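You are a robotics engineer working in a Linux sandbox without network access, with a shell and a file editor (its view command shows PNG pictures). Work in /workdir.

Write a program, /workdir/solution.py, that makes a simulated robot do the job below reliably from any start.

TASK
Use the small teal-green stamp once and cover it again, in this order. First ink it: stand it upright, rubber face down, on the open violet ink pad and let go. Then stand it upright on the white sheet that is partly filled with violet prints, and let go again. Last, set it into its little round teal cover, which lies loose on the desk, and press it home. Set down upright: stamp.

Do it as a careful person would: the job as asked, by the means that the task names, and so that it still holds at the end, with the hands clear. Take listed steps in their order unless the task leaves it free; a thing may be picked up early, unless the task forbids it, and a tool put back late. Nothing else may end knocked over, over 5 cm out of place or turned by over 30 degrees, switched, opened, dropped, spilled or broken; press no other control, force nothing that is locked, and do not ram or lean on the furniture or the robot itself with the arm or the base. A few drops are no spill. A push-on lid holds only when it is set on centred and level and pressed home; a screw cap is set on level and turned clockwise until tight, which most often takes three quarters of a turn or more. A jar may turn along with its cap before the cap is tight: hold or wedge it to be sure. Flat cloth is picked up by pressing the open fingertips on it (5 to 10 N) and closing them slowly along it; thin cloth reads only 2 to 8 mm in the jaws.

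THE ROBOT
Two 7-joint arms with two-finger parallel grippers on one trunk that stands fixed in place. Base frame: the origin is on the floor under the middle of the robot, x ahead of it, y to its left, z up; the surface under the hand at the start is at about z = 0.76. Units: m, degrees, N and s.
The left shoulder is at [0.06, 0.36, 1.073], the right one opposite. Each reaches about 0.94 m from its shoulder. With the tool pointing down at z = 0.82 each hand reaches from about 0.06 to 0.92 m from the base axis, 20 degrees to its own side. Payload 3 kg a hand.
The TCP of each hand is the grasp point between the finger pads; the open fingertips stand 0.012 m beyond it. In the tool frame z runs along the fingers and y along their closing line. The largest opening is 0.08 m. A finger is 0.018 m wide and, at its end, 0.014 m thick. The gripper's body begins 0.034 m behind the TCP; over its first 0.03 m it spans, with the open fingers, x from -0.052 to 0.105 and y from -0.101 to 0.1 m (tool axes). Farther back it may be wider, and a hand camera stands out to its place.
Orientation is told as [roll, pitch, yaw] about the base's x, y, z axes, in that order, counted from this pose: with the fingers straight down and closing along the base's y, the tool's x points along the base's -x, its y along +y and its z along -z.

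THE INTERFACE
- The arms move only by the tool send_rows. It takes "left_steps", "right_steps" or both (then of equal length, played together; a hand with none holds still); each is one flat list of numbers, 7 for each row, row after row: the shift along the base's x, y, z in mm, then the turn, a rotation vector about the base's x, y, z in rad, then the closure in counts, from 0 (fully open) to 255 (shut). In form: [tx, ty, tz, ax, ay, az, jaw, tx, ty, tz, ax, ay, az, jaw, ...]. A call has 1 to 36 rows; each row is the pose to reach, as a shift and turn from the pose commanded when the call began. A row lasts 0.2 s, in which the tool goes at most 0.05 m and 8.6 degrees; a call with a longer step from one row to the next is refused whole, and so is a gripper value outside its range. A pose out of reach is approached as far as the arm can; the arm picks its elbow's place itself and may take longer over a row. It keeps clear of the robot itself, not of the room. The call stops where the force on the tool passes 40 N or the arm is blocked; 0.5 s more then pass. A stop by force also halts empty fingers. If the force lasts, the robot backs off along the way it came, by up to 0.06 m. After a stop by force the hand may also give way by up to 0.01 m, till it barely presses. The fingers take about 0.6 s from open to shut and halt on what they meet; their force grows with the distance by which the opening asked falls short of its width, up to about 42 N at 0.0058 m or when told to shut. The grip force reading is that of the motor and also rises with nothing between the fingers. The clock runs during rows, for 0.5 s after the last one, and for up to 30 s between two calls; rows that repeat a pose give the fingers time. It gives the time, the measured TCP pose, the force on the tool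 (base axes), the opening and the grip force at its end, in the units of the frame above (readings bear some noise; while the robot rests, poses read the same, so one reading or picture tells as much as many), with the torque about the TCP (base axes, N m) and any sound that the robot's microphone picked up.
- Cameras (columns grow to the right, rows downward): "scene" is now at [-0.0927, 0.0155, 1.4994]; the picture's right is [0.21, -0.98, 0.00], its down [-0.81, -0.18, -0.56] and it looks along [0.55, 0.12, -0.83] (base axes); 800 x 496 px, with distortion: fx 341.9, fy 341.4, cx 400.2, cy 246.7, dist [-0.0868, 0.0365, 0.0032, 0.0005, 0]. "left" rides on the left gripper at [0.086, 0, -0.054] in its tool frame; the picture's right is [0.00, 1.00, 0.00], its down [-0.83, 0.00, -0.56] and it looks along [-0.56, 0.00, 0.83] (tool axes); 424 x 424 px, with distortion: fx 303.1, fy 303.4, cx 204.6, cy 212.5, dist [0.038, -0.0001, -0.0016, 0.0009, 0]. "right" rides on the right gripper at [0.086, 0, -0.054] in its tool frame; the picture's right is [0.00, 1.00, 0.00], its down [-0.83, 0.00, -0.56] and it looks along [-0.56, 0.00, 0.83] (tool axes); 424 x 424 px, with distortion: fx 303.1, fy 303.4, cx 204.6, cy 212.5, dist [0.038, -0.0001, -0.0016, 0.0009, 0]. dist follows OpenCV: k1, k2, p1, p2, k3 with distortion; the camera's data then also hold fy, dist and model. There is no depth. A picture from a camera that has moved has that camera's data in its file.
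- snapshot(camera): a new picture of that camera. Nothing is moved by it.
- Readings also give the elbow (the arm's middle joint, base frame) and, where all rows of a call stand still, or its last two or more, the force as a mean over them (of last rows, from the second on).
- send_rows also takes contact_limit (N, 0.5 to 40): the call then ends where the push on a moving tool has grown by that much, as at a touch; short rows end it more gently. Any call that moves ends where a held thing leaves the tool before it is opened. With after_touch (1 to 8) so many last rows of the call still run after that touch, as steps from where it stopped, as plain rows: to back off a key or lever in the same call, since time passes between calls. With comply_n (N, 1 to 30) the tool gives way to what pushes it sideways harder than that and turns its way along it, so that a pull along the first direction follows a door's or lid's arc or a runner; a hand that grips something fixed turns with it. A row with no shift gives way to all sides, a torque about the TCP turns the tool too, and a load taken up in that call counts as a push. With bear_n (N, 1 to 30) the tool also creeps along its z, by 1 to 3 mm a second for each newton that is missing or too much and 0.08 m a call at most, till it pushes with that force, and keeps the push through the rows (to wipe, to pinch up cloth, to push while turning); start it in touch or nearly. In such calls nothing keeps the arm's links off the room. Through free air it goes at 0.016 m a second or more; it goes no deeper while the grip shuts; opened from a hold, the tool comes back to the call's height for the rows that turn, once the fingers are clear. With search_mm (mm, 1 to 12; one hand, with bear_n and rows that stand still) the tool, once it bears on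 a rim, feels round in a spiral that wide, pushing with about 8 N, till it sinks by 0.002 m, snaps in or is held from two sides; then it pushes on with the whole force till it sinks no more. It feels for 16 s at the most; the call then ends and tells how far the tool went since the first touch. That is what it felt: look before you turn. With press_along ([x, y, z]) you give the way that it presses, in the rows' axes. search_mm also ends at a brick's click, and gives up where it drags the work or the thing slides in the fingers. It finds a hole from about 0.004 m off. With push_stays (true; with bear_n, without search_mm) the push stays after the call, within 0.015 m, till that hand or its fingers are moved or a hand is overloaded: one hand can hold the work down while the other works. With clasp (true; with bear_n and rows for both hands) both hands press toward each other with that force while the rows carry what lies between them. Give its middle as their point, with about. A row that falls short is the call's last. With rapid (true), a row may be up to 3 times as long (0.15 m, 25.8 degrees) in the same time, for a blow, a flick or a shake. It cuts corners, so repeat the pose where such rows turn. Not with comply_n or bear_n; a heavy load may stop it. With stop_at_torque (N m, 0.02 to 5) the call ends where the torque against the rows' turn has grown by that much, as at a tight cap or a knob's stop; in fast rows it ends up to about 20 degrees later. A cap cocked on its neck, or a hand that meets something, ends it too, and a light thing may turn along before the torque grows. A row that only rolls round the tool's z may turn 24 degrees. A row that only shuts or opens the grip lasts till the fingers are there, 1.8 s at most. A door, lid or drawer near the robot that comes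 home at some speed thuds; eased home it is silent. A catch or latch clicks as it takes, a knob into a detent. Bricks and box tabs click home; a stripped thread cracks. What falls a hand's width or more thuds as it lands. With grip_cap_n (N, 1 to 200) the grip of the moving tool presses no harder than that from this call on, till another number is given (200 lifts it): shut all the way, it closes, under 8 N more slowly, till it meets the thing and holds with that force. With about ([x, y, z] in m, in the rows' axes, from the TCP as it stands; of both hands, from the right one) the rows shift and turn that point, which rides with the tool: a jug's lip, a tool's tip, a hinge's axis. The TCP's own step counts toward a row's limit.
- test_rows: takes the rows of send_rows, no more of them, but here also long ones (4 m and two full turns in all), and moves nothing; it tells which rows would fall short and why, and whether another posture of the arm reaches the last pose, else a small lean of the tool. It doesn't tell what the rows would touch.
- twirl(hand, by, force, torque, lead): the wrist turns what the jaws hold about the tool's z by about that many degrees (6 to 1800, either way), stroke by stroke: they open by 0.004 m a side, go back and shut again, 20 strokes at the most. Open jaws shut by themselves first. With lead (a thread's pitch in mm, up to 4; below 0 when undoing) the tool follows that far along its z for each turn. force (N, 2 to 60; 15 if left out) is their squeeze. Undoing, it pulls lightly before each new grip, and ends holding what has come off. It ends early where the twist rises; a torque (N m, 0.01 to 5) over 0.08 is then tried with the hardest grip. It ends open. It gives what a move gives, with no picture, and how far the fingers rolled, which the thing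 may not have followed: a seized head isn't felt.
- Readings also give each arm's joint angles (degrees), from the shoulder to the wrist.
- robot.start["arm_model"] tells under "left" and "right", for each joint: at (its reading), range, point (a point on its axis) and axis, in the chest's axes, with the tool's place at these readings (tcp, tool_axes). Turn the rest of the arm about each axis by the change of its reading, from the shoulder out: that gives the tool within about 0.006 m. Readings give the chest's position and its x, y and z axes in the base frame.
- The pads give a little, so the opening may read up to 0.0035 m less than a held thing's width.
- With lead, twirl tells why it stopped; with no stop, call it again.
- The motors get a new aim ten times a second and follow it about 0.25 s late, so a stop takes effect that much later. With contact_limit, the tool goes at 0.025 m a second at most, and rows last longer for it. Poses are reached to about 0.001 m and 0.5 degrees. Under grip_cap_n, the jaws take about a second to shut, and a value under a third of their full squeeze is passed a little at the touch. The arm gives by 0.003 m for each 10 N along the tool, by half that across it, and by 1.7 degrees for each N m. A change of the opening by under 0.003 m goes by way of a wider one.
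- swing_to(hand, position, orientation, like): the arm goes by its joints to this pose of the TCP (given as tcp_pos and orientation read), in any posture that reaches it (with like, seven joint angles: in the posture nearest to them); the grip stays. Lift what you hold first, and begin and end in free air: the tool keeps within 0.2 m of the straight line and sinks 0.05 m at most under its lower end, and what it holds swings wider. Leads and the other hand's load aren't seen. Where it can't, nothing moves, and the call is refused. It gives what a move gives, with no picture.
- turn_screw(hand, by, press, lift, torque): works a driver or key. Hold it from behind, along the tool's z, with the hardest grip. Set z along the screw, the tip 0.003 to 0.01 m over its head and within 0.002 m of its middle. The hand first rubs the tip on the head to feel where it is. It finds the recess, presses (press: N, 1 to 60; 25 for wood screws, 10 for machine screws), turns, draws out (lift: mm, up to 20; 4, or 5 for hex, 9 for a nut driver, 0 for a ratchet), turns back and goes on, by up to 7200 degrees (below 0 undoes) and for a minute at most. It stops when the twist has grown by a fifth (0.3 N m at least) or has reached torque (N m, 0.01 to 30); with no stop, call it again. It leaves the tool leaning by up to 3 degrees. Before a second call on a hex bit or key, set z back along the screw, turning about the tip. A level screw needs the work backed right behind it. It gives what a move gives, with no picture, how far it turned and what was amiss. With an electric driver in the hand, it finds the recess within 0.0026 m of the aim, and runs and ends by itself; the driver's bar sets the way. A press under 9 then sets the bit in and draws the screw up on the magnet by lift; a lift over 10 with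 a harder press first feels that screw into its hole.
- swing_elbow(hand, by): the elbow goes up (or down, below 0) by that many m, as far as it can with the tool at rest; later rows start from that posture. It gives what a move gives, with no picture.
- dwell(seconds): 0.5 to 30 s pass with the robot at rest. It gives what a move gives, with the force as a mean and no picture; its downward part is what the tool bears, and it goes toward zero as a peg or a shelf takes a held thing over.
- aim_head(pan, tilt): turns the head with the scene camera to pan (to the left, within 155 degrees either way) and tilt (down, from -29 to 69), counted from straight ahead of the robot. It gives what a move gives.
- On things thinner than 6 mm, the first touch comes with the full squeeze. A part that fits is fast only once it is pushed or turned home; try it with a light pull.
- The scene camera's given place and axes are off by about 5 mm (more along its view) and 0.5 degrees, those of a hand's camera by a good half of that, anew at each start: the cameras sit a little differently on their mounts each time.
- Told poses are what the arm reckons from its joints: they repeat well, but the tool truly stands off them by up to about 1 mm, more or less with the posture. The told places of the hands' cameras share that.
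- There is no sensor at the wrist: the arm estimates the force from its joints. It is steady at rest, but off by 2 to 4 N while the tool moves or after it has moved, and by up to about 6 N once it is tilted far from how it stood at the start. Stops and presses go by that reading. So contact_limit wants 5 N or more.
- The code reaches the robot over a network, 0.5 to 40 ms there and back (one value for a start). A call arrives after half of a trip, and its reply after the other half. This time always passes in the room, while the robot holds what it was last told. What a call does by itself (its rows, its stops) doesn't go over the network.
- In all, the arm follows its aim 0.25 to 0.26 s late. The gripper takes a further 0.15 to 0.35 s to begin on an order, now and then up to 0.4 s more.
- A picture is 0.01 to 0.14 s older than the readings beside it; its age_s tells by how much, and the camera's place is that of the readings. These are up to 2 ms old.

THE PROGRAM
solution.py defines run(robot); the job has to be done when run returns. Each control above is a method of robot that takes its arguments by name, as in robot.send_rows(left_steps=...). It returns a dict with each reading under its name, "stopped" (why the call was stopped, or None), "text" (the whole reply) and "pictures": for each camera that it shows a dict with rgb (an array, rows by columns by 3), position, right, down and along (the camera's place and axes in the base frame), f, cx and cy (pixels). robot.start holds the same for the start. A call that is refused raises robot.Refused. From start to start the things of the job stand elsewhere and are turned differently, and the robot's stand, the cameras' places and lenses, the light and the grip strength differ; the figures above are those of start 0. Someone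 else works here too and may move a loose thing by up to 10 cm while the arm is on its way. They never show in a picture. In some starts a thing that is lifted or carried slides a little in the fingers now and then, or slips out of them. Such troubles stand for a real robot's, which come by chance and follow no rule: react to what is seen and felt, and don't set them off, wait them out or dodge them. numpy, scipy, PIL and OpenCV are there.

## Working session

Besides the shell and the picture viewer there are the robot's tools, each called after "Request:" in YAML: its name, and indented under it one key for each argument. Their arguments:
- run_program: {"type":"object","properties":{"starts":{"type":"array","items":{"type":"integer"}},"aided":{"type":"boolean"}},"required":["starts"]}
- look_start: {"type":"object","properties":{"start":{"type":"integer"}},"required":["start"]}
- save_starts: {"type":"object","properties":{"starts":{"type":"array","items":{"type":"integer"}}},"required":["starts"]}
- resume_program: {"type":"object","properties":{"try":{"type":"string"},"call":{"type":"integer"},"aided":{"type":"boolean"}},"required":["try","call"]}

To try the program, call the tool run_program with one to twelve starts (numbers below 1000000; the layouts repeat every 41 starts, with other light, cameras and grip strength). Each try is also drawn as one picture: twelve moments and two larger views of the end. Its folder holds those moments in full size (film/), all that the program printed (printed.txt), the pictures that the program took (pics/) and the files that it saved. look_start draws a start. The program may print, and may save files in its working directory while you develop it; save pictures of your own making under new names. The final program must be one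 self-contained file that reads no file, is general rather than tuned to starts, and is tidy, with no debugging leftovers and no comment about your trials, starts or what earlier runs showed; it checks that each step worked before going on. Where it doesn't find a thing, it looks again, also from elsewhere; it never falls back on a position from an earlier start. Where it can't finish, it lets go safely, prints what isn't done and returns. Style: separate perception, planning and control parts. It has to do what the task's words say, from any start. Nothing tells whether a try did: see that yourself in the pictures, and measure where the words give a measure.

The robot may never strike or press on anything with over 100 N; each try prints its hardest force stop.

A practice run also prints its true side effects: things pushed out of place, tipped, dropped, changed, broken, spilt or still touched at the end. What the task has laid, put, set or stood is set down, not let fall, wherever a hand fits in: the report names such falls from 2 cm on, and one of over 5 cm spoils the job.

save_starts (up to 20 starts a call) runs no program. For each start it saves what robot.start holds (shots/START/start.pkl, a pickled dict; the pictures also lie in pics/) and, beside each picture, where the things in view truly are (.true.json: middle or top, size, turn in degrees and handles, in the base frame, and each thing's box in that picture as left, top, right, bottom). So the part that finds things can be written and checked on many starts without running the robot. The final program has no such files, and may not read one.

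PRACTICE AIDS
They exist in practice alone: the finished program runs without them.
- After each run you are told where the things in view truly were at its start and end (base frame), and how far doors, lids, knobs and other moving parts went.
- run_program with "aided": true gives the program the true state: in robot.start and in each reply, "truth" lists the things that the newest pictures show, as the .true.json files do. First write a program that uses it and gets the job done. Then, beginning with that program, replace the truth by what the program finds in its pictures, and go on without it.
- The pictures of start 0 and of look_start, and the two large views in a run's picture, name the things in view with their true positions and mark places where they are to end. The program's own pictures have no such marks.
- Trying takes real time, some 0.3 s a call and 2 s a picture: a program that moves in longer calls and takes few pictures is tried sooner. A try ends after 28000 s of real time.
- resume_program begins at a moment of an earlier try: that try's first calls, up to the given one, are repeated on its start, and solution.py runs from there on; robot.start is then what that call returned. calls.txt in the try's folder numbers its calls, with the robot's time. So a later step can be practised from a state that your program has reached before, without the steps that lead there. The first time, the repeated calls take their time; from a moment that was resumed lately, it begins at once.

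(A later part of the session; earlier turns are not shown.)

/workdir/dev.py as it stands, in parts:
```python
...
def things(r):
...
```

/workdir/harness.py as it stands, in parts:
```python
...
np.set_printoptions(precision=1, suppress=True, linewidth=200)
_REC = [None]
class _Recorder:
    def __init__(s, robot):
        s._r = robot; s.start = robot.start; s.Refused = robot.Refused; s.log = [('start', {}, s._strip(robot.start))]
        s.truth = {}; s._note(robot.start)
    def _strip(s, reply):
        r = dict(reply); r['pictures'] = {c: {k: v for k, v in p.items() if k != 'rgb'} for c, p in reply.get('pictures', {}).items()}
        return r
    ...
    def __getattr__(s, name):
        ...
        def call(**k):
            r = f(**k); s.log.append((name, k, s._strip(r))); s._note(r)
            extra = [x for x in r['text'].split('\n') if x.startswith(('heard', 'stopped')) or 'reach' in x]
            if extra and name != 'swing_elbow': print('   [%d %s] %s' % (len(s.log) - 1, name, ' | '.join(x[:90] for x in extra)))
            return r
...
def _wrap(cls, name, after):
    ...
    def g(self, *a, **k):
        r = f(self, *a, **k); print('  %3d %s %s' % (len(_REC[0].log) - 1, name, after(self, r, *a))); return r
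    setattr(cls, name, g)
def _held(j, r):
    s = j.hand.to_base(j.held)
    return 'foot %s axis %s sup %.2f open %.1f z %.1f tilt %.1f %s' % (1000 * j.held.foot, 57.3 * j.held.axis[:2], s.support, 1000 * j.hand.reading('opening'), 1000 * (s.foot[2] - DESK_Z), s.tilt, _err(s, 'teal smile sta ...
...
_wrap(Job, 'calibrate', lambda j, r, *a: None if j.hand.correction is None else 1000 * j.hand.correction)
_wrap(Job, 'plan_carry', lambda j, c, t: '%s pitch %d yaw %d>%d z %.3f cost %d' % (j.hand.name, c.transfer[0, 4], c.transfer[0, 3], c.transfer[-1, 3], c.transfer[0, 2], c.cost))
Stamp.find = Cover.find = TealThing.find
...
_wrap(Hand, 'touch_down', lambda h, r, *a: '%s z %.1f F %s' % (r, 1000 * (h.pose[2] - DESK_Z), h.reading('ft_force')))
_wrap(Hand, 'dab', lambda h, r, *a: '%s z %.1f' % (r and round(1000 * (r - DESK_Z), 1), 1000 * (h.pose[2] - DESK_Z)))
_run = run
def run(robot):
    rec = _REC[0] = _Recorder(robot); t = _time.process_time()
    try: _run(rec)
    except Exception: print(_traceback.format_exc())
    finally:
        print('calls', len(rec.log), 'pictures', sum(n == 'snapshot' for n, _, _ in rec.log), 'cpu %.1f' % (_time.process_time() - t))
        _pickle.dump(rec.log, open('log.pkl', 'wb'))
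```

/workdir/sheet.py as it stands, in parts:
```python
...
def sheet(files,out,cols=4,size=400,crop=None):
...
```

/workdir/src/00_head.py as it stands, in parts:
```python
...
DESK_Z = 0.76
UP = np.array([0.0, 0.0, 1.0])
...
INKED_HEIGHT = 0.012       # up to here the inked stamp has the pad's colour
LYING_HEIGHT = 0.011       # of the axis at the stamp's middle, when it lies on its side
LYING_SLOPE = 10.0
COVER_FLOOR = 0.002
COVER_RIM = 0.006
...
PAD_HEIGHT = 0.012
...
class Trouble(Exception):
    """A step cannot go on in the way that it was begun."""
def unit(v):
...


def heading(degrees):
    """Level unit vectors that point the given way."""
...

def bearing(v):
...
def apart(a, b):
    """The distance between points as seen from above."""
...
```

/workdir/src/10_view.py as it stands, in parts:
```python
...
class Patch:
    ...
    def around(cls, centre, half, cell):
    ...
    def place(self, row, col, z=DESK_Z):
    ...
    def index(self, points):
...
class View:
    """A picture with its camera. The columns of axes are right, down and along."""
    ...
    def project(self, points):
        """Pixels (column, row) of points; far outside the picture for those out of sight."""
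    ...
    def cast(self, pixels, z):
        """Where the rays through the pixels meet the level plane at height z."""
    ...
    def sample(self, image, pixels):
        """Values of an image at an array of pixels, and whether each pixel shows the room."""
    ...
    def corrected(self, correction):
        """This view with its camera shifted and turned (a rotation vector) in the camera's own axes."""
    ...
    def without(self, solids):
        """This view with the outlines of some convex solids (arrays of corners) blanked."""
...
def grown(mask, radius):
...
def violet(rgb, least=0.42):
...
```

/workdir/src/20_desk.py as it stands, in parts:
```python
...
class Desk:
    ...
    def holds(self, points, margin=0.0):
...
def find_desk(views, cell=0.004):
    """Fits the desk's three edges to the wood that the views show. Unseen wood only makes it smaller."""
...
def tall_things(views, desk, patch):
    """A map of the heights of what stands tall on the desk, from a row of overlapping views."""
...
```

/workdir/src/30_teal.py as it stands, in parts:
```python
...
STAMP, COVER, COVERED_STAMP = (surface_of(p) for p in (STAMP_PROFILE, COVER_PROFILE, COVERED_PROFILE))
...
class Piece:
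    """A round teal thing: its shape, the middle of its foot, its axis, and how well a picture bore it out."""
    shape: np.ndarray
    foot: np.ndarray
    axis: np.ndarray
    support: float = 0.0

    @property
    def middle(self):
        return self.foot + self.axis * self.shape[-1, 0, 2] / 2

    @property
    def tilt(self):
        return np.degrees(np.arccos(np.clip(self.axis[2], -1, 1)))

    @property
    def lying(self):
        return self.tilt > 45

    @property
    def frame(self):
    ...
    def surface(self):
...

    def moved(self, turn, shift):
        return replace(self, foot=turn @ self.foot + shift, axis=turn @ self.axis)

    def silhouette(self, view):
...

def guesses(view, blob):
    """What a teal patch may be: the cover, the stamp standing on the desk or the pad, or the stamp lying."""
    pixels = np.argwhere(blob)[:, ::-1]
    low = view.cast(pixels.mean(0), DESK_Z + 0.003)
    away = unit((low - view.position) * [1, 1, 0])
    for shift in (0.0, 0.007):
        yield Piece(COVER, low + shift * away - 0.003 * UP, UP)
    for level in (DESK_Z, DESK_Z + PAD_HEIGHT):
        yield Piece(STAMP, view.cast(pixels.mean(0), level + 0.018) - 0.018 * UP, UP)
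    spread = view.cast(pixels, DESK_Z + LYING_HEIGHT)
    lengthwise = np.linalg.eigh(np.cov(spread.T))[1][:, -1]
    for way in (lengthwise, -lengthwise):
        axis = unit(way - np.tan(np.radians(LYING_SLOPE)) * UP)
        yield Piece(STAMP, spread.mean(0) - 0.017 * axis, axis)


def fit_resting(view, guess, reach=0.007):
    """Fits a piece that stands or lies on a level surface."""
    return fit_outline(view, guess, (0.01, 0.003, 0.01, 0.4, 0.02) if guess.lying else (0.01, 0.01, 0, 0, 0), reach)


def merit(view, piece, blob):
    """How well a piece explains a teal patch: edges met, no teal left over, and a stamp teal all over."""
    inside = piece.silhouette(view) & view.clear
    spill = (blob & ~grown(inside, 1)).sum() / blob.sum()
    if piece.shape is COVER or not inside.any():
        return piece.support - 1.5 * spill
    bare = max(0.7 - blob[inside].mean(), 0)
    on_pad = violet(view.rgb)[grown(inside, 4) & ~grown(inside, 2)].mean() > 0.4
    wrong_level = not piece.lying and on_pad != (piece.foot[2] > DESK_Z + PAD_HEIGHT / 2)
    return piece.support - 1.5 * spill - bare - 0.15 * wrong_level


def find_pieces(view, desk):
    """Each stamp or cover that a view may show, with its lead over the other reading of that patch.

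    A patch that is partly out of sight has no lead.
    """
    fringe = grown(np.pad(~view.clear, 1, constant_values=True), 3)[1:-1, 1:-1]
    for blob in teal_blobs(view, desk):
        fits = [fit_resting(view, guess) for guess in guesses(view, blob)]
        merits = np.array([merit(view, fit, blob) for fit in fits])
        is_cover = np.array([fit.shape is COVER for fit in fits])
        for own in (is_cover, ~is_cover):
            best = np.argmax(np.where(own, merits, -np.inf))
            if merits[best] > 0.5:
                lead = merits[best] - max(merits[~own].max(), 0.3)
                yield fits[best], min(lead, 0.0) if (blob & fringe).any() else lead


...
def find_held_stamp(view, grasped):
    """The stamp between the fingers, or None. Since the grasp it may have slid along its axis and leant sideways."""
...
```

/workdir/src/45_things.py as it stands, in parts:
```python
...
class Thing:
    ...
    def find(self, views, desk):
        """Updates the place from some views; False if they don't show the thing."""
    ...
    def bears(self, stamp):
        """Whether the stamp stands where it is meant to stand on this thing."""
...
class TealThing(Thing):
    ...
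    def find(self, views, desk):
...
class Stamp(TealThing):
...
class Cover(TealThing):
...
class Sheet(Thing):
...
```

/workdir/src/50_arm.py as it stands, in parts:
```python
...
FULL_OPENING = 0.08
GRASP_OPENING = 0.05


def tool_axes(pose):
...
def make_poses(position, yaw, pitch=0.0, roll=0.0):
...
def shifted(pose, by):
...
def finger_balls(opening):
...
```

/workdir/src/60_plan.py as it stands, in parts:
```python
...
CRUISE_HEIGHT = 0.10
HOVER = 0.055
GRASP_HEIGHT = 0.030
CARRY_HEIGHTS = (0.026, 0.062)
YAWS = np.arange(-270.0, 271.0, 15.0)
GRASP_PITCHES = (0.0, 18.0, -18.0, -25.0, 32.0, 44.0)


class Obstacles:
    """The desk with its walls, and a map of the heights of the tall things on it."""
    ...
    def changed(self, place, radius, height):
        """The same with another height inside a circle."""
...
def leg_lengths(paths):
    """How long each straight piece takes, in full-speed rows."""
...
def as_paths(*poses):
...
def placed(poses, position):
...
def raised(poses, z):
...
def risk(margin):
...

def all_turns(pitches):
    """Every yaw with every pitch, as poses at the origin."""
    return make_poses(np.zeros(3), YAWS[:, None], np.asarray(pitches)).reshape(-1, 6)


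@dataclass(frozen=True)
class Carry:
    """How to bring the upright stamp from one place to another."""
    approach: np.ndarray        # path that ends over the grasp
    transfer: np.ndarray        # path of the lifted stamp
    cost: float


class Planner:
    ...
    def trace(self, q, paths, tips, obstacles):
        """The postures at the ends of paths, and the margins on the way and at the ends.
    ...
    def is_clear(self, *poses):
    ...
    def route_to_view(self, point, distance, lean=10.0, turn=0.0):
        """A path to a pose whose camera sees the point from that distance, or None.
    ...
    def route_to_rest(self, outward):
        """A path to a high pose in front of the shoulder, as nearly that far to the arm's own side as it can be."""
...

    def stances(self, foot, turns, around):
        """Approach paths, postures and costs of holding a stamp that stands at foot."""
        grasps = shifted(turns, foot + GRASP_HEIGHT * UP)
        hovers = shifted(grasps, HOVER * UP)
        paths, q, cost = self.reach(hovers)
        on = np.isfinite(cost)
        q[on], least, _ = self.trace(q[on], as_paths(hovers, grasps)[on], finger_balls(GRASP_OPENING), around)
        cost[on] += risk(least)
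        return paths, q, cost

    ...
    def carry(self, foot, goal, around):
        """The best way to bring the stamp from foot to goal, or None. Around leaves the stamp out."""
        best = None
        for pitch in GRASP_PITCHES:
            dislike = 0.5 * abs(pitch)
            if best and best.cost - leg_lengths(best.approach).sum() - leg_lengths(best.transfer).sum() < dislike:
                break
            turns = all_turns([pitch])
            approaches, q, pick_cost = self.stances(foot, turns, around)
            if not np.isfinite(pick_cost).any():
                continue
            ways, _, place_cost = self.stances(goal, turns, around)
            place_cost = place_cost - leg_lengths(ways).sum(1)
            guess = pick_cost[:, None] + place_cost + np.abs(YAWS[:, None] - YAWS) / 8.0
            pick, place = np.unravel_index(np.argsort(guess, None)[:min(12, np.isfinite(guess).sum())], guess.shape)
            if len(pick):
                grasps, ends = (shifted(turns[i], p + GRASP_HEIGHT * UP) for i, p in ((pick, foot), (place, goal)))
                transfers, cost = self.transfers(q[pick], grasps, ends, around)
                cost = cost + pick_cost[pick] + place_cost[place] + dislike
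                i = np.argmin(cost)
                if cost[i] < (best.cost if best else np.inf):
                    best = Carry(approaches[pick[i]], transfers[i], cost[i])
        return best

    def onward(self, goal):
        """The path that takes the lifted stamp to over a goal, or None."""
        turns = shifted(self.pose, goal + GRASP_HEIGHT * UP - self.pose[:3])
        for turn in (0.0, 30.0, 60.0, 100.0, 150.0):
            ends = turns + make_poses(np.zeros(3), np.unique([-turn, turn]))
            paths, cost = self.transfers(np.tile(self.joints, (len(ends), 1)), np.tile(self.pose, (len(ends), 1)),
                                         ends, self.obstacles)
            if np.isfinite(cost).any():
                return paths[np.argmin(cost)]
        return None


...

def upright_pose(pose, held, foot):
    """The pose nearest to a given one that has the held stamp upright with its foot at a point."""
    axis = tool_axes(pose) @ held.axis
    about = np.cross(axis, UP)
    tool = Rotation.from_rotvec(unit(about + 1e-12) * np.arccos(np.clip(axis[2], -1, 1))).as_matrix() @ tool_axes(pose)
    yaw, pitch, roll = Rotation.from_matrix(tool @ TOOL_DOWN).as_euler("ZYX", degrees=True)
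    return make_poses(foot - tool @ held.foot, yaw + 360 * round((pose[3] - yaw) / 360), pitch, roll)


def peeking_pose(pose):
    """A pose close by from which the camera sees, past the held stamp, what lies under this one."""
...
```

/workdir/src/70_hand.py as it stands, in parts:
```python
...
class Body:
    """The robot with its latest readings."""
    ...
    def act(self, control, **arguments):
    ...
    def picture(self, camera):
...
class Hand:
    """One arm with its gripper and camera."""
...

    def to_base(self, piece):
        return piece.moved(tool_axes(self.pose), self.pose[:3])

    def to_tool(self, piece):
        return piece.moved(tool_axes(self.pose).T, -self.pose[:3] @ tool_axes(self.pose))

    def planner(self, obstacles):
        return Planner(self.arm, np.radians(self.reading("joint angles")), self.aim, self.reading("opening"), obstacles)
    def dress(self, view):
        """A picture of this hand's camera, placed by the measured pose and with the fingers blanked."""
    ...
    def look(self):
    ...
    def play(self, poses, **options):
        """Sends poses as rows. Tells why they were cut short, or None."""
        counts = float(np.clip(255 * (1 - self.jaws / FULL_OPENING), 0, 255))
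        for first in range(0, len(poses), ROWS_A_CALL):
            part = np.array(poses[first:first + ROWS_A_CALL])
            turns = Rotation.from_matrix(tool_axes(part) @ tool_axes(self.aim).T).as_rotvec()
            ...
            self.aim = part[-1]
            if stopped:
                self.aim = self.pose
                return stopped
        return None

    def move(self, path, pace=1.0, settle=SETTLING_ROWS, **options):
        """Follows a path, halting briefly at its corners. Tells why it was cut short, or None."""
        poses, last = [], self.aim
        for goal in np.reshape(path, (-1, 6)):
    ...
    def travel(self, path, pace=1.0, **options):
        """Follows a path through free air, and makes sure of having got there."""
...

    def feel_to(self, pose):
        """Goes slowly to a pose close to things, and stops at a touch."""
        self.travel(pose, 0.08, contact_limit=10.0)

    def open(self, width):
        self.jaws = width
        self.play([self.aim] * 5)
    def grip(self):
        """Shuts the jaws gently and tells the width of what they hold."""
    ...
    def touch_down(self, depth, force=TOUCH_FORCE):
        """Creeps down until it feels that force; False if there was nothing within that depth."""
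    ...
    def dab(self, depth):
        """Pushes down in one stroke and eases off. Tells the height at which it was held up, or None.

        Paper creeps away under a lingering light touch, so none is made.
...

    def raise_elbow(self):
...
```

```bash
cd /workdir && python3 - <<'EOF'
p='src/00_head.py'; s=open(p).read()
s=s.replace('''LYING_HEIGHT = 0.011       # of the axis at the stamp's middle, when it lies on its side
LYING_SLOPE = 10.0
''','''LYING_HEIGHT = 0.0105      # of the stamp's middle, when it lies on its side
LYING_SLOPE = 10.5
''')
open(p,'w').write(s)

p='src/30_teal.py'; s=open(p).read()
s=s.replace('''    def moved(self, turn, shift):''','''    @property
    def level(self):
        """The height of its lowest point."""
        return self.surface[..., 2].min()

    def moved(self, turn, shift):''')
a=s.index('def guesses'); b=s.index('def fit_resting')
s=s[:a]+'''def guesses(view, blob):
    """What a teal patch may be: the cover, or the stamp standing or lying on the desk or the pad."""
    pixels = np.argwhere(blob)[:, ::-1]
    low = view.cast(pixels.mean(0), DESK_Z + 0.003)
    away = unit((low - view.position) * [1, 1, 0])
    for shift in (0.0, 0.007):
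        yield Piece(COVER, low + shift * away - 0.003 * UP, UP)
    for level in (DESK_Z, DESK_Z + PAD_HEIGHT):
        yield Piece(STAMP, view.cast(pixels.mean(0), level + 0.018) - 0.018 * UP, UP)
        if level == DESK_Z or violet(view.rgb)[grown(blob, 6) & ~grown(blob, 3)].mean() > 0.3:
            spread = view.cast(pixels, level + LYING_HEIGHT)
            lengthwise = np.linalg.eigh(np.cov(spread.T))[1][:, -1]
            for way in (lengthwise, -lengthwise):
                axis = unit(way - np.tan(np.radians(LYING_SLOPE)) * UP)
                yield Piece(STAMP, spread.mean(0) - 0.017 * axis, axis)


'''+s[b:]
s=s.replace("(0.01, 0.003, 0.01, 0.4, 0.02) if guess.lying","(0.01, 0.0003, 0.01, 0.4, 0.005) if guess.lying")
a=s.index('def merit'); b=s.index('def find_pieces')
s=s[:a]+'''def on_pad(view, piece):
    """Whether the surface round a piece is violet."""
    ring = piece.middle * [1, 1, 0] + piece.level * UP + 0.017 * heading(np.arange(0.0, 360.0, 10.0))
    masks = np.dstack([violet(view.rgb), piece.silhouette(view)]).astype(np.float32)
    (values,), (seen,) = view.sample(masks, view.project(ring[None]))
    return 2 * (values[:, 0] > 0.5)[seen & (values[:, 1] == 0)].sum() > (seen & (values[:, 1] == 0)).sum()


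def merit(view, piece, blob):
    """How well a piece explains a teal patch: edges met, no teal left over, and a stamp teal all over."""
    inside = piece.silhouette(view) & view.clear
    spill = (blob & ~grown(inside, 1)).sum() / blob.sum()
    if piece.shape is COVER or not inside.any():
        return piece.support - 1.5 * spill
    bare = max(0.7 - blob[inside].mean(), 0)
    wrong_level = on_pad(view, piece) != (piece.level > DESK_Z + PAD_HEIGHT / 2)
    return piece.support - 1.5 * spill - bare - 0.2 * wrong_level


'''+s[b:]
open(p,'w').write(s)

p='src/60_plan.py'; s=open(p).read()
s=s.replace('''GRASP_PITCHES = (0.0, 18.0, -18.0, -25.0, 32.0, 44.0)
''','''GRASP_PITCHES = (0.0, 18.0, -18.0, -25.0, 32.0, 44.0)
LYING_GRASP_HEIGHT = 0.0165
RIGHTING_PITCHES = ((-22.0, 58.0), (41.0, -36.0))      # as far as the desk lets the hand turn
''')
s=s.replace('''    """How to bring the upright stamp from one place to another."""''','''    """How to take the stamp and move it."""''')
s=s.replace('''    def stances(self, foot, turns, around):
        """Approach paths, postures and costs of holding a stamp that stands at foot."""
        grasps = shifted(turns, foot + GRASP_HEIGHT * UP)
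        hovers''','''    def stances(self, grasps, around):
        """Approach paths, postures and costs of some poses that hold the stamp."""
        hovers''')
s=s.replace('''            turns = all_turns([pitch])
            approaches, q, pick_cost = self.stances(foot, turns, around)''','''            grasps, ends = (make_poses(place + GRASP_HEIGHT * UP, YAWS, pitch) for place in (foot, goal))
            approaches, q, pick_cost = self.stances(grasps, around)''')
s=s.replace("self.stances(goal, turns, around)","self.stances(ends, around)")
s=s.replace('''                grasps, ends = (shifted(turns[i], p + GRASP_HEIGHT * UP) for i, p in ((pick, foot), (place, goal)))
                transfers, cost = self.transfers(q[pick], grasps, ends, around)''','''                transfers, cost = self.transfers(q[pick], grasps[pick], ends[place], around)''')
s=s.replace('''def all_turns(pitches):
    """Every yaw with every pitch, as poses at the origin."""
    return make_poses(np.zeros(3), YAWS[:, None], np.asarray(pitches)).reshape(-1, 6)


''','')
s=s.replace('''    def onward(self, goal):''','''    def righting(self, stamp, around):
        """The best way to take the lying stamp and turn it up so far that it settles on its face, or None."""
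        best = None
        for pitch, end_pitch in RIGHTING_PITCHES:
            grasps = np.array([grasp_pose(stamp, yaw, pitch) for yaw in (-180.0, 180.0)])
            for grasp, approach, q, pick_cost in zip(grasps, *self.stances(grasps, around)):
                if np.isinf(pick_cost):
                    continue
                held = in_tool(stamp, grasp)
                turns = make_poses(np.zeros(3), grasp[3] + np.arange(-180.0, 181.0, 15.0), end_pitch)
                ends = np.array([resting_pose(turn, held, stamp.middle, stamp.level) for turn in turns])
                paths = as_paths(grasp, shifted(grasp, 0.02 * UP), shifted(ends, 0.015 * UP), ends)
                _, least, _ = self.trace(q, paths, finger_balls(GRASP_OPENING), around)
                topple = stamp.middle - 0.07 * np.sign(end_pitch) * heading(ends[:, 3])
                cost = pick_cost + leg_lengths(paths).sum(1) + risk(least) + 40 * ~around.desk.holds(topple, 0.02)
                if cost.min() < (best.cost if best else np.inf):
                    best = Carry(approach, paths[np.argmin(cost), 1:], cost.min())
        return best

    def onward(self, goal):''')
s=s.replace('''def upright_pose(pose''','''def in_tool(piece, pose):
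    return piece.moved(tool_axes(pose).T, -pose[:3] @ tool_axes(pose))


def in_base(piece, pose):
    return piece.moved(tool_axes(pose), pose[:3])


def grasp_pose(stamp, yaw, pitch):
    """The pose for gripping the stamp's neck. For a lying one the hand leans toward its top, which sets the yaw."""
    if not stamp.lying:
        return make_poses(stamp.foot + GRASP_HEIGHT * UP, yaw, pitch)
    across = bearing(np.sign(pitch) * stamp.axis)
    pose = make_poses(stamp.foot + GRASP_HEIGHT * stamp.axis, across + 360 * round((yaw - across) / 360), pitch)
    fingers = tool_axes(pose)[:, 2]
    return shifted(pose, fingers * (stamp.level + LYING_GRASP_HEIGHT - pose[2]) / fingers[2])


def resting_pose(pose, held, place, level):
    """The pose, turned like a given one, that has the held stamp's foot over a place and all but down on a level."""
    stamp = in_base(held, pose)
    return shifted(pose, np.append((place - stamp.foot)[:2], level + 0.002 - stamp.level))


def upright_pose(pose''')
open(p,'w').write(s)

p='src/70_hand.py'; s=open(p).read()
s=s.replace('''    def to_base(self, piece):
        return piece.moved(tool_axes(self.pose), self.pose[:3])

    def to_tool(self, piece):
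        return piece.moved(tool_axes(self.pose).T, -self.pose[:3] @ tool_axes(self.pose))

''','')
s=s.replace('''    def feel_to(self, pose):
        """Goes slowly to a pose close to things, and stops at a touch."""
        self.travel(pose, 0.08, contact_limit=10.0)
''','''    def feel_to(self, pose):
        """Goes slowly to a pose close to things. Tells whether it got there without a touch."""
        stopped = self.move(pose, 0.08, contact_limit=10.0)
        self.aim = self.pose
        return not stopped
''')
open(p,'w').write(s)
EOF
cat > src/80_job.py <<'EOF'
# ----------------------------------------------------------------------------
# The job
# ----------------------------------------------------------------------------
ATTEMPTS = 10
CARRY_PACE = 0.4
LINE_UP_GAP = 0.005
DAB_DEPTH = 0.006           # the arm gives by this much, and so presses with about 10 N
HOME_DEPTHS = (0.007, 0.013)
RIM_SHIFTS = np.array([(0, 0), (2, 0), (-2, 0), (0, 2), (0, -2)]) / 1000
CALIBRATION_LOOKS = ((0.26, 10.0, -45.0), (0.15, 34.0, -45.0), (0.15, 34.0, 45.0), (0.26, 22.0, 45.0))
CLOSE_LOOKS = ((0.22, 22.0, 0.0), (0.26, 32.0, 60.0), (0.26, 32.0, -60.0))


class Job:
    def __init__(self, robot):
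        self.body = Body(robot)
        self.hand, self.other = Hand(self.body, "left"), Hand(self.body, "right")
        self.stamp, self.pad, self.sheet, self.cover = Stamp(), Pad(), Sheet(), Cover()
        self.map = None             # the obstacles, without the teal stamp
        self.grasped = None         # the stamp in the tool's frame, as it was gripped
        self.held = None            # the same as it sits now
        self.rim_landings = 0
        self.capped = False

    @property
    def desk(self):
        return self.map.desk

    @property
    def carried(self):
        return in_base(self.held, self.hand.pose)

    def planner(self, hand=None):
        """A planner for an empty hand, which keeps clear of the stamp too."""
        obstacles = self.map
        if self.stamp.piece:
            top = self.stamp.piece.surface[..., 2].max()
            obstacles = obstacles.changed(self.stamp.piece.middle, 0.014, top - DESK_Z)
        return (hand or self.hand).planner(obstacles)

    # Looking around ---------------------------------------------------------
    def first_sight_of_desk(self):
        pictures = self.body.robot.start["pictures"]
        views = [View.of(pictures["scene"])] + [h.dress(View.of(pictures[h.name])) for h in (self.hand, self.other)]
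        for pan in (0.0, 35.0, -35.0, None):
            desk = find_desk(views)
            if desk:
                return desk
            if pan is not None:
                self.body.act("aim_head", pan=pan, tilt=50.0)
                views.append(self.body.picture("scene"))
        raise Trouble("the desk is not in sight")

    def looks(self, stations):
        """Views from those stations (point, distance, lean, turn) that the empty hand can get to."""
        for station in stations:
            path = self.planner().route_to_view(*station)
            if path is not None:
                self.hand.travel(path)
                yield self.hand.look()

    def row_of_stations(self, ahead, distance, lean=10.0, turn=0.0):
        desk = self.desk
        return [(desk.place(desk.near + ahead, desk.wall - aside), distance, lean, turn)
                for aside in np.arange(0.18, 0.63, 0.11)]

    def search(self, thing, near=None):
        """Looks for a thing near a point or where it was last seen, then all over the desk from several sides."""
        near = thing.place if near is None else near
        stations = [] if near is None else [(near, *look) for look in CLOSE_LOOKS]
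        stations += self.row_of_stations(0.14, 0.3, 25.0, -50.0) + self.row_of_stations(0.38, 0.3, 25.0, 50.0)[::-1]
        stations += self.row_of_stations(0.25, 0.42, 20.0, 30.0)
        views = []
        for view in self.looks(stations):
            views.append(view)
            if thing.find(views[-5:], self.desk):
                return
        raise Trouble(f"{thing.name} is nowhere to be seen")

    def calibrate(self, earlier=()):
        """Finds out how the camera sits on the hand, from views of the prints."""
        views = [*earlier, *self.looks((self.sheet.prints, *look) for look in CALIBRATION_LOOKS)]
        self.hand.correction = calibrate(views, self.sheet.prints)

    def make_room(self):
        """Parks the idle arm and brings the working one in front of the body."""
        self.other.travel(self.planner(self.other).route_to_rest(0.14))
        self.hand.travel(self.planner().route_to_rest(-0.14))
        self.hand.raise_elbow()

    def survey(self):
        self.map = Obstacles(self.first_sight_of_desk())
        self.make_room()
        views = list(self.looks(self.row_of_stations(0.25, 0.42)))
        self.map = Obstacles(find_desk(views) or self.desk)
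        if not (views and self.sheet.find(views, self.desk)):
            self.search(self.sheet)
        self.calibrate(views[-2:])
        if self.hand.correction is not None:
            views = [view.corrected(self.hand.correction) for view in views]
        self.map = Obstacles(self.desk, self.map.patch, tall_things(views, self.desk, self.map.patch))
        for view in views:
            for piece, _ in find_pieces(view, self.desk):
                self.map = self.map.changed(piece.middle, 0.024, 0.0)
        for thing in (self.pad, self.cover, self.stamp):
            if not (views and thing.find(views, self.desk)):
                self.search(thing)

    # Picking up -------------------------------------------------------------
    def plan_carry(self, plan):
        """What plan makes of the working hand's planner, after a change of hands if only the other is up to it."""
        carry = plan(self.planner())
        if carry is None and plan(self.planner(self.other)):
            self.hand, self.other = self.other, self.hand
            self.make_room()
            if self.hand.correction is None:
                self.calibrate()
            carry = plan(self.planner())
        if carry is None:
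            raise Trouble("neither arm has a way to move the stamp")
        return carry

    def spot_stamp(self):
        """Makes sure that the stamp is still under the open hand, and gives the exact pose for gripping it."""
        expected = self.stamp.piece
        found = self.stamp.find([self.hand.look()], self.desk) and self.stamp.piece
        if not found or apart(found.middle, expected.middle) > 0.012 or found.axis @ expected.axis < 0.95:
            raise Trouble("the stamp is not where it was")
        return grasp_pose(found, *self.hand.aim[3:5])

    def take(self, approach):
        hand = self.hand
        hand.jaws = LYING_OPENING if self.stamp.piece.lying else GRASP_OPENING
        hand.travel(approach)
        grasp = self.spot_stamp()
        hand.travel(shifted(grasp, 0.03 * UP), 0.5)
        if hand.feel_to(grasp):
            hand.feel_to(self.spot_stamp())
        elif not self.stamp.piece.lying:
            raise Trouble("the hand met something on its way down to the stamp")
        if not 0.012 < hand.grip() < 0.027:
            hand.open(GRASP_OPENING)
            raise Trouble("the fingers missed the stamp")
        self.grasped = self.held = in_tool(self.stamp.piece, hand.pose)

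    def pick_up(self, target):
        """Takes the standing stamp and brings it to over the target."""
        carry = self.plan_carry(lambda planner: planner.carry(self.stamp.place, target.place, self.map))
        self.take(carry.approach)
        self.hand.travel([*carry.transfer[:-1], peeking_pose(carry.transfer[-1])], CARRY_PACE)

    def stand_up(self):
        """Sets the lying stamp back on its face."""
        carry = self.plan_carry(lambda planner: planner.righting(self.stamp.piece, self.map))
        self.take(carry.approach)
        lying = self.stamp.piece
        end = resting_pose(carry.transfer[-1], self.held, lying.middle, lying.level)
        self.hand.travel([shifted(self.hand.aim, 0.02 * UP), shifted(end, 0.015 * UP)], CARRY_PACE)
        self.hand.feel_to(end)
        self.let_go(lying.level)
        if not self.stamp.find([self.hand.look()], self.desk) or self.stamp.piece.lying:
            raise Trouble("the stamp is not seen standing again")

    # Setting down -----------------------------------------------------------
    def look_holding(self):
        """Sees how the stamp sits in the fingers now. Gives the view with the stamp blanked."""
        view = self.hand.look()
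        stamp = find_held_stamp(view, in_base(self.grasped, self.hand.pose))
        if stamp is None:
            self.put_back()
            raise Trouble("the stamp was not seen in the fingers")
        self.held = in_tool(stamp, self.hand.pose)
        return view.without([stamp.surface])

    def hover_over(self, place):
        path = self.hand.planner(self.map).onward(place)
        if path is not None:
            self.hand.travel([*path[:-1], peeking_pose(path[-1])], CARRY_PACE)
        return path is not None

    def look_round(self, target):
        """Looks for the target under the lifted stamp, and then from a ring of places round about."""
        ring = iter(target.place + 0.08 * heading(np.arange(0.0, 360.0, 60.0)))
        views = [self.look_holding()]
        while not target.find(views, self.desk):
            if not any(self.hover_over(place) for place in ring):
                return False
            views.append(self.look_holding())
        return True

    def close_in(self, target):
        """Gets the stamp over the target as it lies now."""
        for _ in range(4):
            if not self.look_round(target):
                break
            if apart(self.hand.aim, peeking_pose(placed(self.hand.aim, target.place))) < 0.02:
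                return
            if not self.hover_over(target.place):
                break
        self.put_back()
        self.search(target)
        raise Trouble(f"{target.name} had to be sought with an empty hand")

    def line_up(self, foot, tolerance):
        """Holds the stamp upright with its foot at a point, making up for slides in the fingers."""
        hand = self.hand
        for _ in range(3):
            stamp = self.carried
            if apart(stamp.foot, foot) < tolerance and abs(stamp.foot[2] - foot[2]) < 0.002:
                return
            pose = upright_pose(hand.aim, self.held, foot)
            if stamp.tilt < 2 or not hand.planner(self.map).is_clear(pose):
                pose = shifted(hand.aim, foot - stamp.foot)
            if not hand.feel_to(pose):
                raise Trouble("the stamp was stopped before it was lined up")
            self.look_holding()

    def height_over(self, target):
        return self.carried.foot[2] - target.place[2]

    def press_on(self, target):
        """Presses the rubber face on the pad or the sheet."""
        self.line_up(target.place + LINE_UP_GAP * UP, 0.004)
        if not self.hand.dab(self.height_over(target) + DAB_DEPTH) or self.height_over(target) > 0.005:
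            raise Trouble(f"{target.name} was not felt where it should be")

    def press_into_cover(self):
        """Sets the stamp into the cover, a little to one side after a landing on the rim, and presses till it snaps."""
        hand, rim = self.hand, COVER_RIM - COVER_FLOOR
        aside = RIM_SHIFTS[self.rim_landings % len(RIM_SHIFTS)] @ heading(hand.aim[3] + np.array([0.0, 90.0]))
        self.line_up(self.cover.place + aside + (rim + LINE_UP_GAP) * UP, 0.001)
        self.body.sounds = ""
        if not hand.touch_down(rim + LINE_UP_GAP + 0.012) or not hand.holding:
            raise Trouble("the cover was not felt")
        if "snap" not in self.body.sounds:
            self.look_holding()
            if self.height_over(self.cover) > 0.0023:
                self.rim_landings += 1
                raise Trouble("the stamp came to rest on the cover's rim")
        for depth in HOME_DEPTHS:
            hand.dab(depth)
            self.capped = "snap" in self.body.sounds
            if self.capped:
                return
        self.rim_landings += 1
        raise Trouble("the cover did not snap on")

    def let_go(self, level):
        self.stamp.piece = Piece(COVERED_STAMP if self.capped else STAMP, np.append(self.carried.foot[:2], level), UP)
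        self.hand.open(GRASP_OPENING)
        self.held = None
        self.hand.travel(shifted(self.hand.aim, HOVER * UP), 0.4)

    def put_back(self):
        """Stands the held stamp where it came from, or else right where it is."""
        origin = self.stamp.piece
        if self.hover_over(origin.foot):
            self.hand.feel_to(resting_pose(self.hand.aim, self.held, origin.foot, origin.level))
        else:
            self.hand.touch_down(self.carried.level - DESK_Z + 0.01)
        self.let_go(origin.level)

    def confirm(self, target):
        seen = self.stamp.find([self.hand.look()], self.desk) and not self.stamp.piece.lying
        if not (seen and (self.capped or target.bears(self.stamp.piece))):
            raise Trouble(f"the stamp is not seen standing on {target.name}")

    # The steps --------------------------------------------------------------
    def back_off(self):
        """Lifts the hand clear, and finds the stamp again if the hand does not hold it."""
        hand = self.hand
        if hand.holding and not self.stamp.piece.lying:
            hand.travel(raised(hand.aim, hand.aim[2] + DESK_Z + CARRY_HEIGHTS[0] - self.carried.level), 0.3)
            return
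        near = self.stamp.place
        if self.held:
            near, self.stamp.piece, self.held = np.append(hand.aim[:2], DESK_Z), None, None
            hand.open(GRASP_OPENING)
        hand.travel(raised(hand.aim, DESK_Z + CRUISE_HEIGHT), 0.4)
        self.search(self.stamp, near)

    def set_on(self, target):
        if not self.hand.holding:
            self.pick_up(target)
        self.close_in(target)
        if target is self.cover:
            self.press_into_cover()
        else:
            self.press_on(target)
        self.let_go(DESK_Z if self.capped else target.place[2])

    def bring(self, target):
        """Stands the stamp on a target and lets go, trying again after what goes wrong."""
        for attempt in range(ATTEMPTS):
            try:
                if attempt:
                    self.back_off()
                if self.stamp.piece.lying:
                    self.stand_up()
                if not self.capped:
                    self.set_on(target)
                self.confirm(target)
                return
            except Trouble as trouble:
                print(f"On the way to {target.name}: {trouble}.")
        raise Trouble(f"{ATTEMPTS} attempts failed")

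    def withdraw(self):
        """Leaves the stamp standing and the hands clear."""
        if self.hand.holding:
            self.put_back()
        if self.map:
            self.hand.travel(self.planner().route_to_rest(-0.14))


def run(robot):
    job = Job(robot)
    steps = [("ink the stamp", job.pad), ("stamp the sheet", job.sheet), ("cover the stamp", job.cover)]
    try:
        job.survey()
        while steps:
            job.bring(steps[0][1])
            print(f"Done: {steps.pop(0)[0]}.")
    except Trouble as trouble:
        print(f"Gave up: {trouble}. Not done: {', '.join(step for step, _ in steps)}.")
    try:
        job.withdraw()
    except Trouble as trouble:
        print(f"The arm is not back at rest: {trouble}.")
EOF
python3 - <<'EOF'
p='/workdir/src/70_hand.py'; s=open(p).read()
s=s.replace('''        """Pushes down in one stroke and eases off. Tells the height at which it was held up, or None.
''','''        """Pushes down in one stroke and eases off. Tells whether it met something firm.
''')
s=s.replace('''            return None
        height = self.pose[2]
        give = height - self.aim[2]
        self.play([shifted(self.aim, (give + 0.001) * UP)])
        return height if give > 0.002 else None''','''            return False
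        give = self.pose[2] - self.aim[2]
        self.play([shifted(self.aim, (give + 0.001) * UP)])
        return give > 0.002''')
open(p,'w').write(s)
p='/workdir/src/50_arm.py'; s=open(p).read()
s=s.replace("GRASP_OPENING = 0.05\n","GRASP_OPENING = 0.05\nLYING_OPENING = 0.036\n")
open(p,'w').write(s)
p='/workdir/harness.py'; s=open(p).read()
s=s.replace("_REC = [None]\n","""_REC = [None]
_DBG = open('debug.txt', 'w'); _print = print
def _dbg(x): _print(x, file=_DBG, flush=True)
def print(x): _dbg(x); (None if x.startswith('Done') else _print('%d %s' % (len(_REC[0].log) - 1, x)))
""")
s=s.replace("print('   [%d %s] %s'","_dbg('   [%d %s] %s'").replace("r = f(self, *a, **k); print(","r = f(self, *a, **k); _dbg(")
s=s.replace("s = j.hand.to_base(j.held)","s = j.carried")
s=s.replace("_wrap(Hand, 'dab', lambda h, r, *a: '%s z %.1f' % (r and round(1000 * (r - DESK_Z), 1), 1000 * (h.pose[2] - DESK_Z)))","_wrap(Hand, 'dab', lambda h, r, *a: '%s z %.1f F %s' % (r, 1000 * (h.pose[2] - DESK_Z), _REC[0].log[-2][2][h.name + '_ft_force']))")
s=s.replace("print('calls', len(rec.log), 'pictures', sum(n == 'snapshot' for n, _, _ in rec.log), 'cpu %.1f' % (_time.process_time() - t))","print('calls, pictures %d, cpu %.0f' % (sum(n == 'snapshot' for n, _, _ in rec.log), _time.process_time() - t))")
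s=s.replace("'%s pitch %d yaw %d>%d z %.3f cost %d' % (j.hand.name, c.transfer[0, 4],","'%s pitch %d>%d yaw %d>%d z %.3f cost %d' % (j.hand.name, c.transfer[0, 4], c.transfer[-1, 4],")
open(p,'w').write(s)
EOF
cd /workdir && ./build.sh && cat t4.py | head -50; sed -i 's/list(g\[.guesses.\](v,blob))\[3:\]/list(g["guesses"](v,blob))/' t16.py; python3 t14.py 013_start0 013_start4 | cut -d'|' -f2 | head -30
```

```text
1721 solution.py
from dev import *
import time,sys
def setup(s,hand='left'):
    d=load(s); T=truth(s)
    t,n,f,w=true_desk(T); desk=Desk(t,n,f,w)
    ob=Obstacles(desk)
    m=np.array(T['half stamped sheet']['centre'])
    for a,l in ((0.015,0.126),(0.048,0.132)): ob=ob.changed(m+a*heading(t)+l*heading(t+90),0.016,0.045)
    arm=Arm(d['arm_model'][hand],d['chest position'],d['chest axes'])
    o=d[hand+'_orientation']
    return d,T,desk,ob,arm,np.radians(d[hand+'_joint angles']),np.array([*d[hand+'_tcp_pos'],o[2],o[1],o[0]])
def go(P,path,tips=None):
    q,least,_=P.trace(P.joints,path[None],P.fingers,P.obstacles)
    P.joints,P.pose=q[0],path[-1]; return least[0]
np.set_printoptions(precision=3,suppress=True,linewidth=200)
if __name__=='__main__':
  for s in map(int,sys.argv[1:]):
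    d,T,desk,ob,arm,q,pose=setup(s)
    foot=lambda n:np.array([*T[n]['centre'][:2],T[n].get('foot_top_z',[.76,.76])[1 if 'pad' in n else 0]])
    st=foot('teal smile stamp')
    P=Planner(arm,q,pose,0.08,ob.changed(st,0.014,0.04)); t0=time.time(); out=''
    for k in range(5):
        r=P.route_to_view(desk.place(desk.near+0.25,desk.wall-0.18-0.11*k),0.42)
        out+=' none' if r is None else ' (%d %d %d)'%(r[-1,3],r[-1,4],1000*go(P,r))
    print(s,out,'%.1fs'%(time.time()-t0),end=' ')
    for n in ('violet ink pad','half stamped sheet','cover of the teal stamp'):
        t0=time.time(); P.obstacles=ob.changed(st,0.014,st[2]-.72)
        c=P.carry(st,foot(n),ob)
        if c is None: print('| NONE',end=' '); continue
        m=go(P,c.approach); P.obstacles=ob; P.fingers=finger_balls(0.02); m2=go(P,np.vstack([P.pose[None],c.transfer,shifted(c.transfer[-1],0.03*UP)[None]])); P.fingers=finger_balls(0.05)
        print('| p%d y%d>%d z%.2f m%d %d c%d %.1fs'%(c.transfer[0,4],c.transfer[0,3],c.transfer[-1,3],c.transfer[0,2],m*1000,m2*1000,c.cost,time.time()-t0),end=' ')
        st=foot(n)
    print()
 C0.49/-0.07 C0.46/-0.39 S0.43/0.15 L0.30/-0.07 L0.31/-0.25 S0.90/0.90 L0.35/0.21 L0.51/0.46
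 C0.58/0.17 C0.30/-0.33 S0.48/0.26 L0.26/-0.06 L0.63/0.41 S0.97/0.97 L0.30/0.25 L0.54/0.52
 C0.54/0.17 C0.46/-0.20 S0.78/0.57 L0.73/0.31 L0.68/0.47 S1.00/1.00 L0.61/0.39 L0.90/0.90
 C0.37/-0.08 C0.40/-0.31 S0.66/0.42 L0.55/0.31 L0.16/-0.24 S0.92/0.92 L0.58/0.58 L0.21/0.06
 C0.33/-0.27 C0.29/-0.59 S0.44/0.11 L0.32/-0.19 L0.37/-0.06 S0.96/0.96 L0.41/0.30 L0.21/0.05
 C0.08/-0.92 C0.08/-0.93 S0.32/-0.09 L0.05/-0.78 L0.12/-0.48 S1.00/1.00 L0.21/-0.69 L0.10/-0.55
 C0.25/-0.35 C0.36/-0.52 S0.29/-0.04 L0.35/-0.17 L0.33/-0.10 S0.96/0.96 L0.48/0.37 L0.15/-0.01
 C0.36/-0.26 C0.42/-0.46 S0.40/0.08 L0.36/-0.14 L0.32/-0.11 S0.98/0.98 L0.31/0.21 L0.23/0.08
 C0.14/-0.89 C0.08/-0.94 S0.31/-0.09 L0.09/-0.73 L0.14/-0.48 S1.00/1.00 L0.17/-0.70 L0.21/-0.20
 C0.29/-0.27 C0.46/-0.43 S0.44/0.15 L0.52/0.08 L0.29/-0.16 S0.97/0.97 L0.42/0.25 L0.47/0.40
 C0.48/0.09 C0.28/-0.42 S0.59/0.36 L0.38/-0.07 L0.60/0.40 S0.82/0.82 L0.32/-0.04 L0.59/0.58
 C0.48/-0.08 C0.38/-0.50 S0.44/0.16 L0.30/-0.09 L0.44/0.01 S0.88/0.88 L0.35/0.17 L0.49/0.42
 C0.20/-0.61 C0.21/-0.69 S0.41/0.08 L0.12/-0.17 L0.18/-0.37 S0.43/0.31 L0.31/0.20 L0.07/-0.40
 C0.42/0.00 C0.37/-0.30 S0.53/0.30 L0.38/-0.08 L0.57/0.36 S0.79/0.79 L0.35/-0.02 L0.51/0.51
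 C0.34/-0.24 C0.34/-0.58 S0.46/0.15 L0.31/-0.08 L0.30/-0.30 S0.86/0.86 L0.41/0.22 L0.49/0.40
 C0.22/-0.58 C0.19/-0.69 S0.23/-0.07 L0.12/-0.16 L0.24/-0.20 S0.49/0.34 L0.30/0.19 L0.06/-0.19
 C0.47/0.06 C0.27/-0.41 S0.53/0.30 L0.43/-0.03 L0.52/0.32 S0.67/0.67 L0.38/0.00 L0.63/0.63
 C0.48/-0.07 C0.32/-0.53 S0.45/0.16 L0.30/-0.06 L0.37/-0.04 S0.85/0.85 L0.37/0.19 L0.49/0.43
 C0.24/-0.57 C0.24/-0.58 S0.22/-0.07 L0.15/-0.12 L0.27/-0.14 S0.47/0.33 L0.19/0.09 L0.14/-0.31
```

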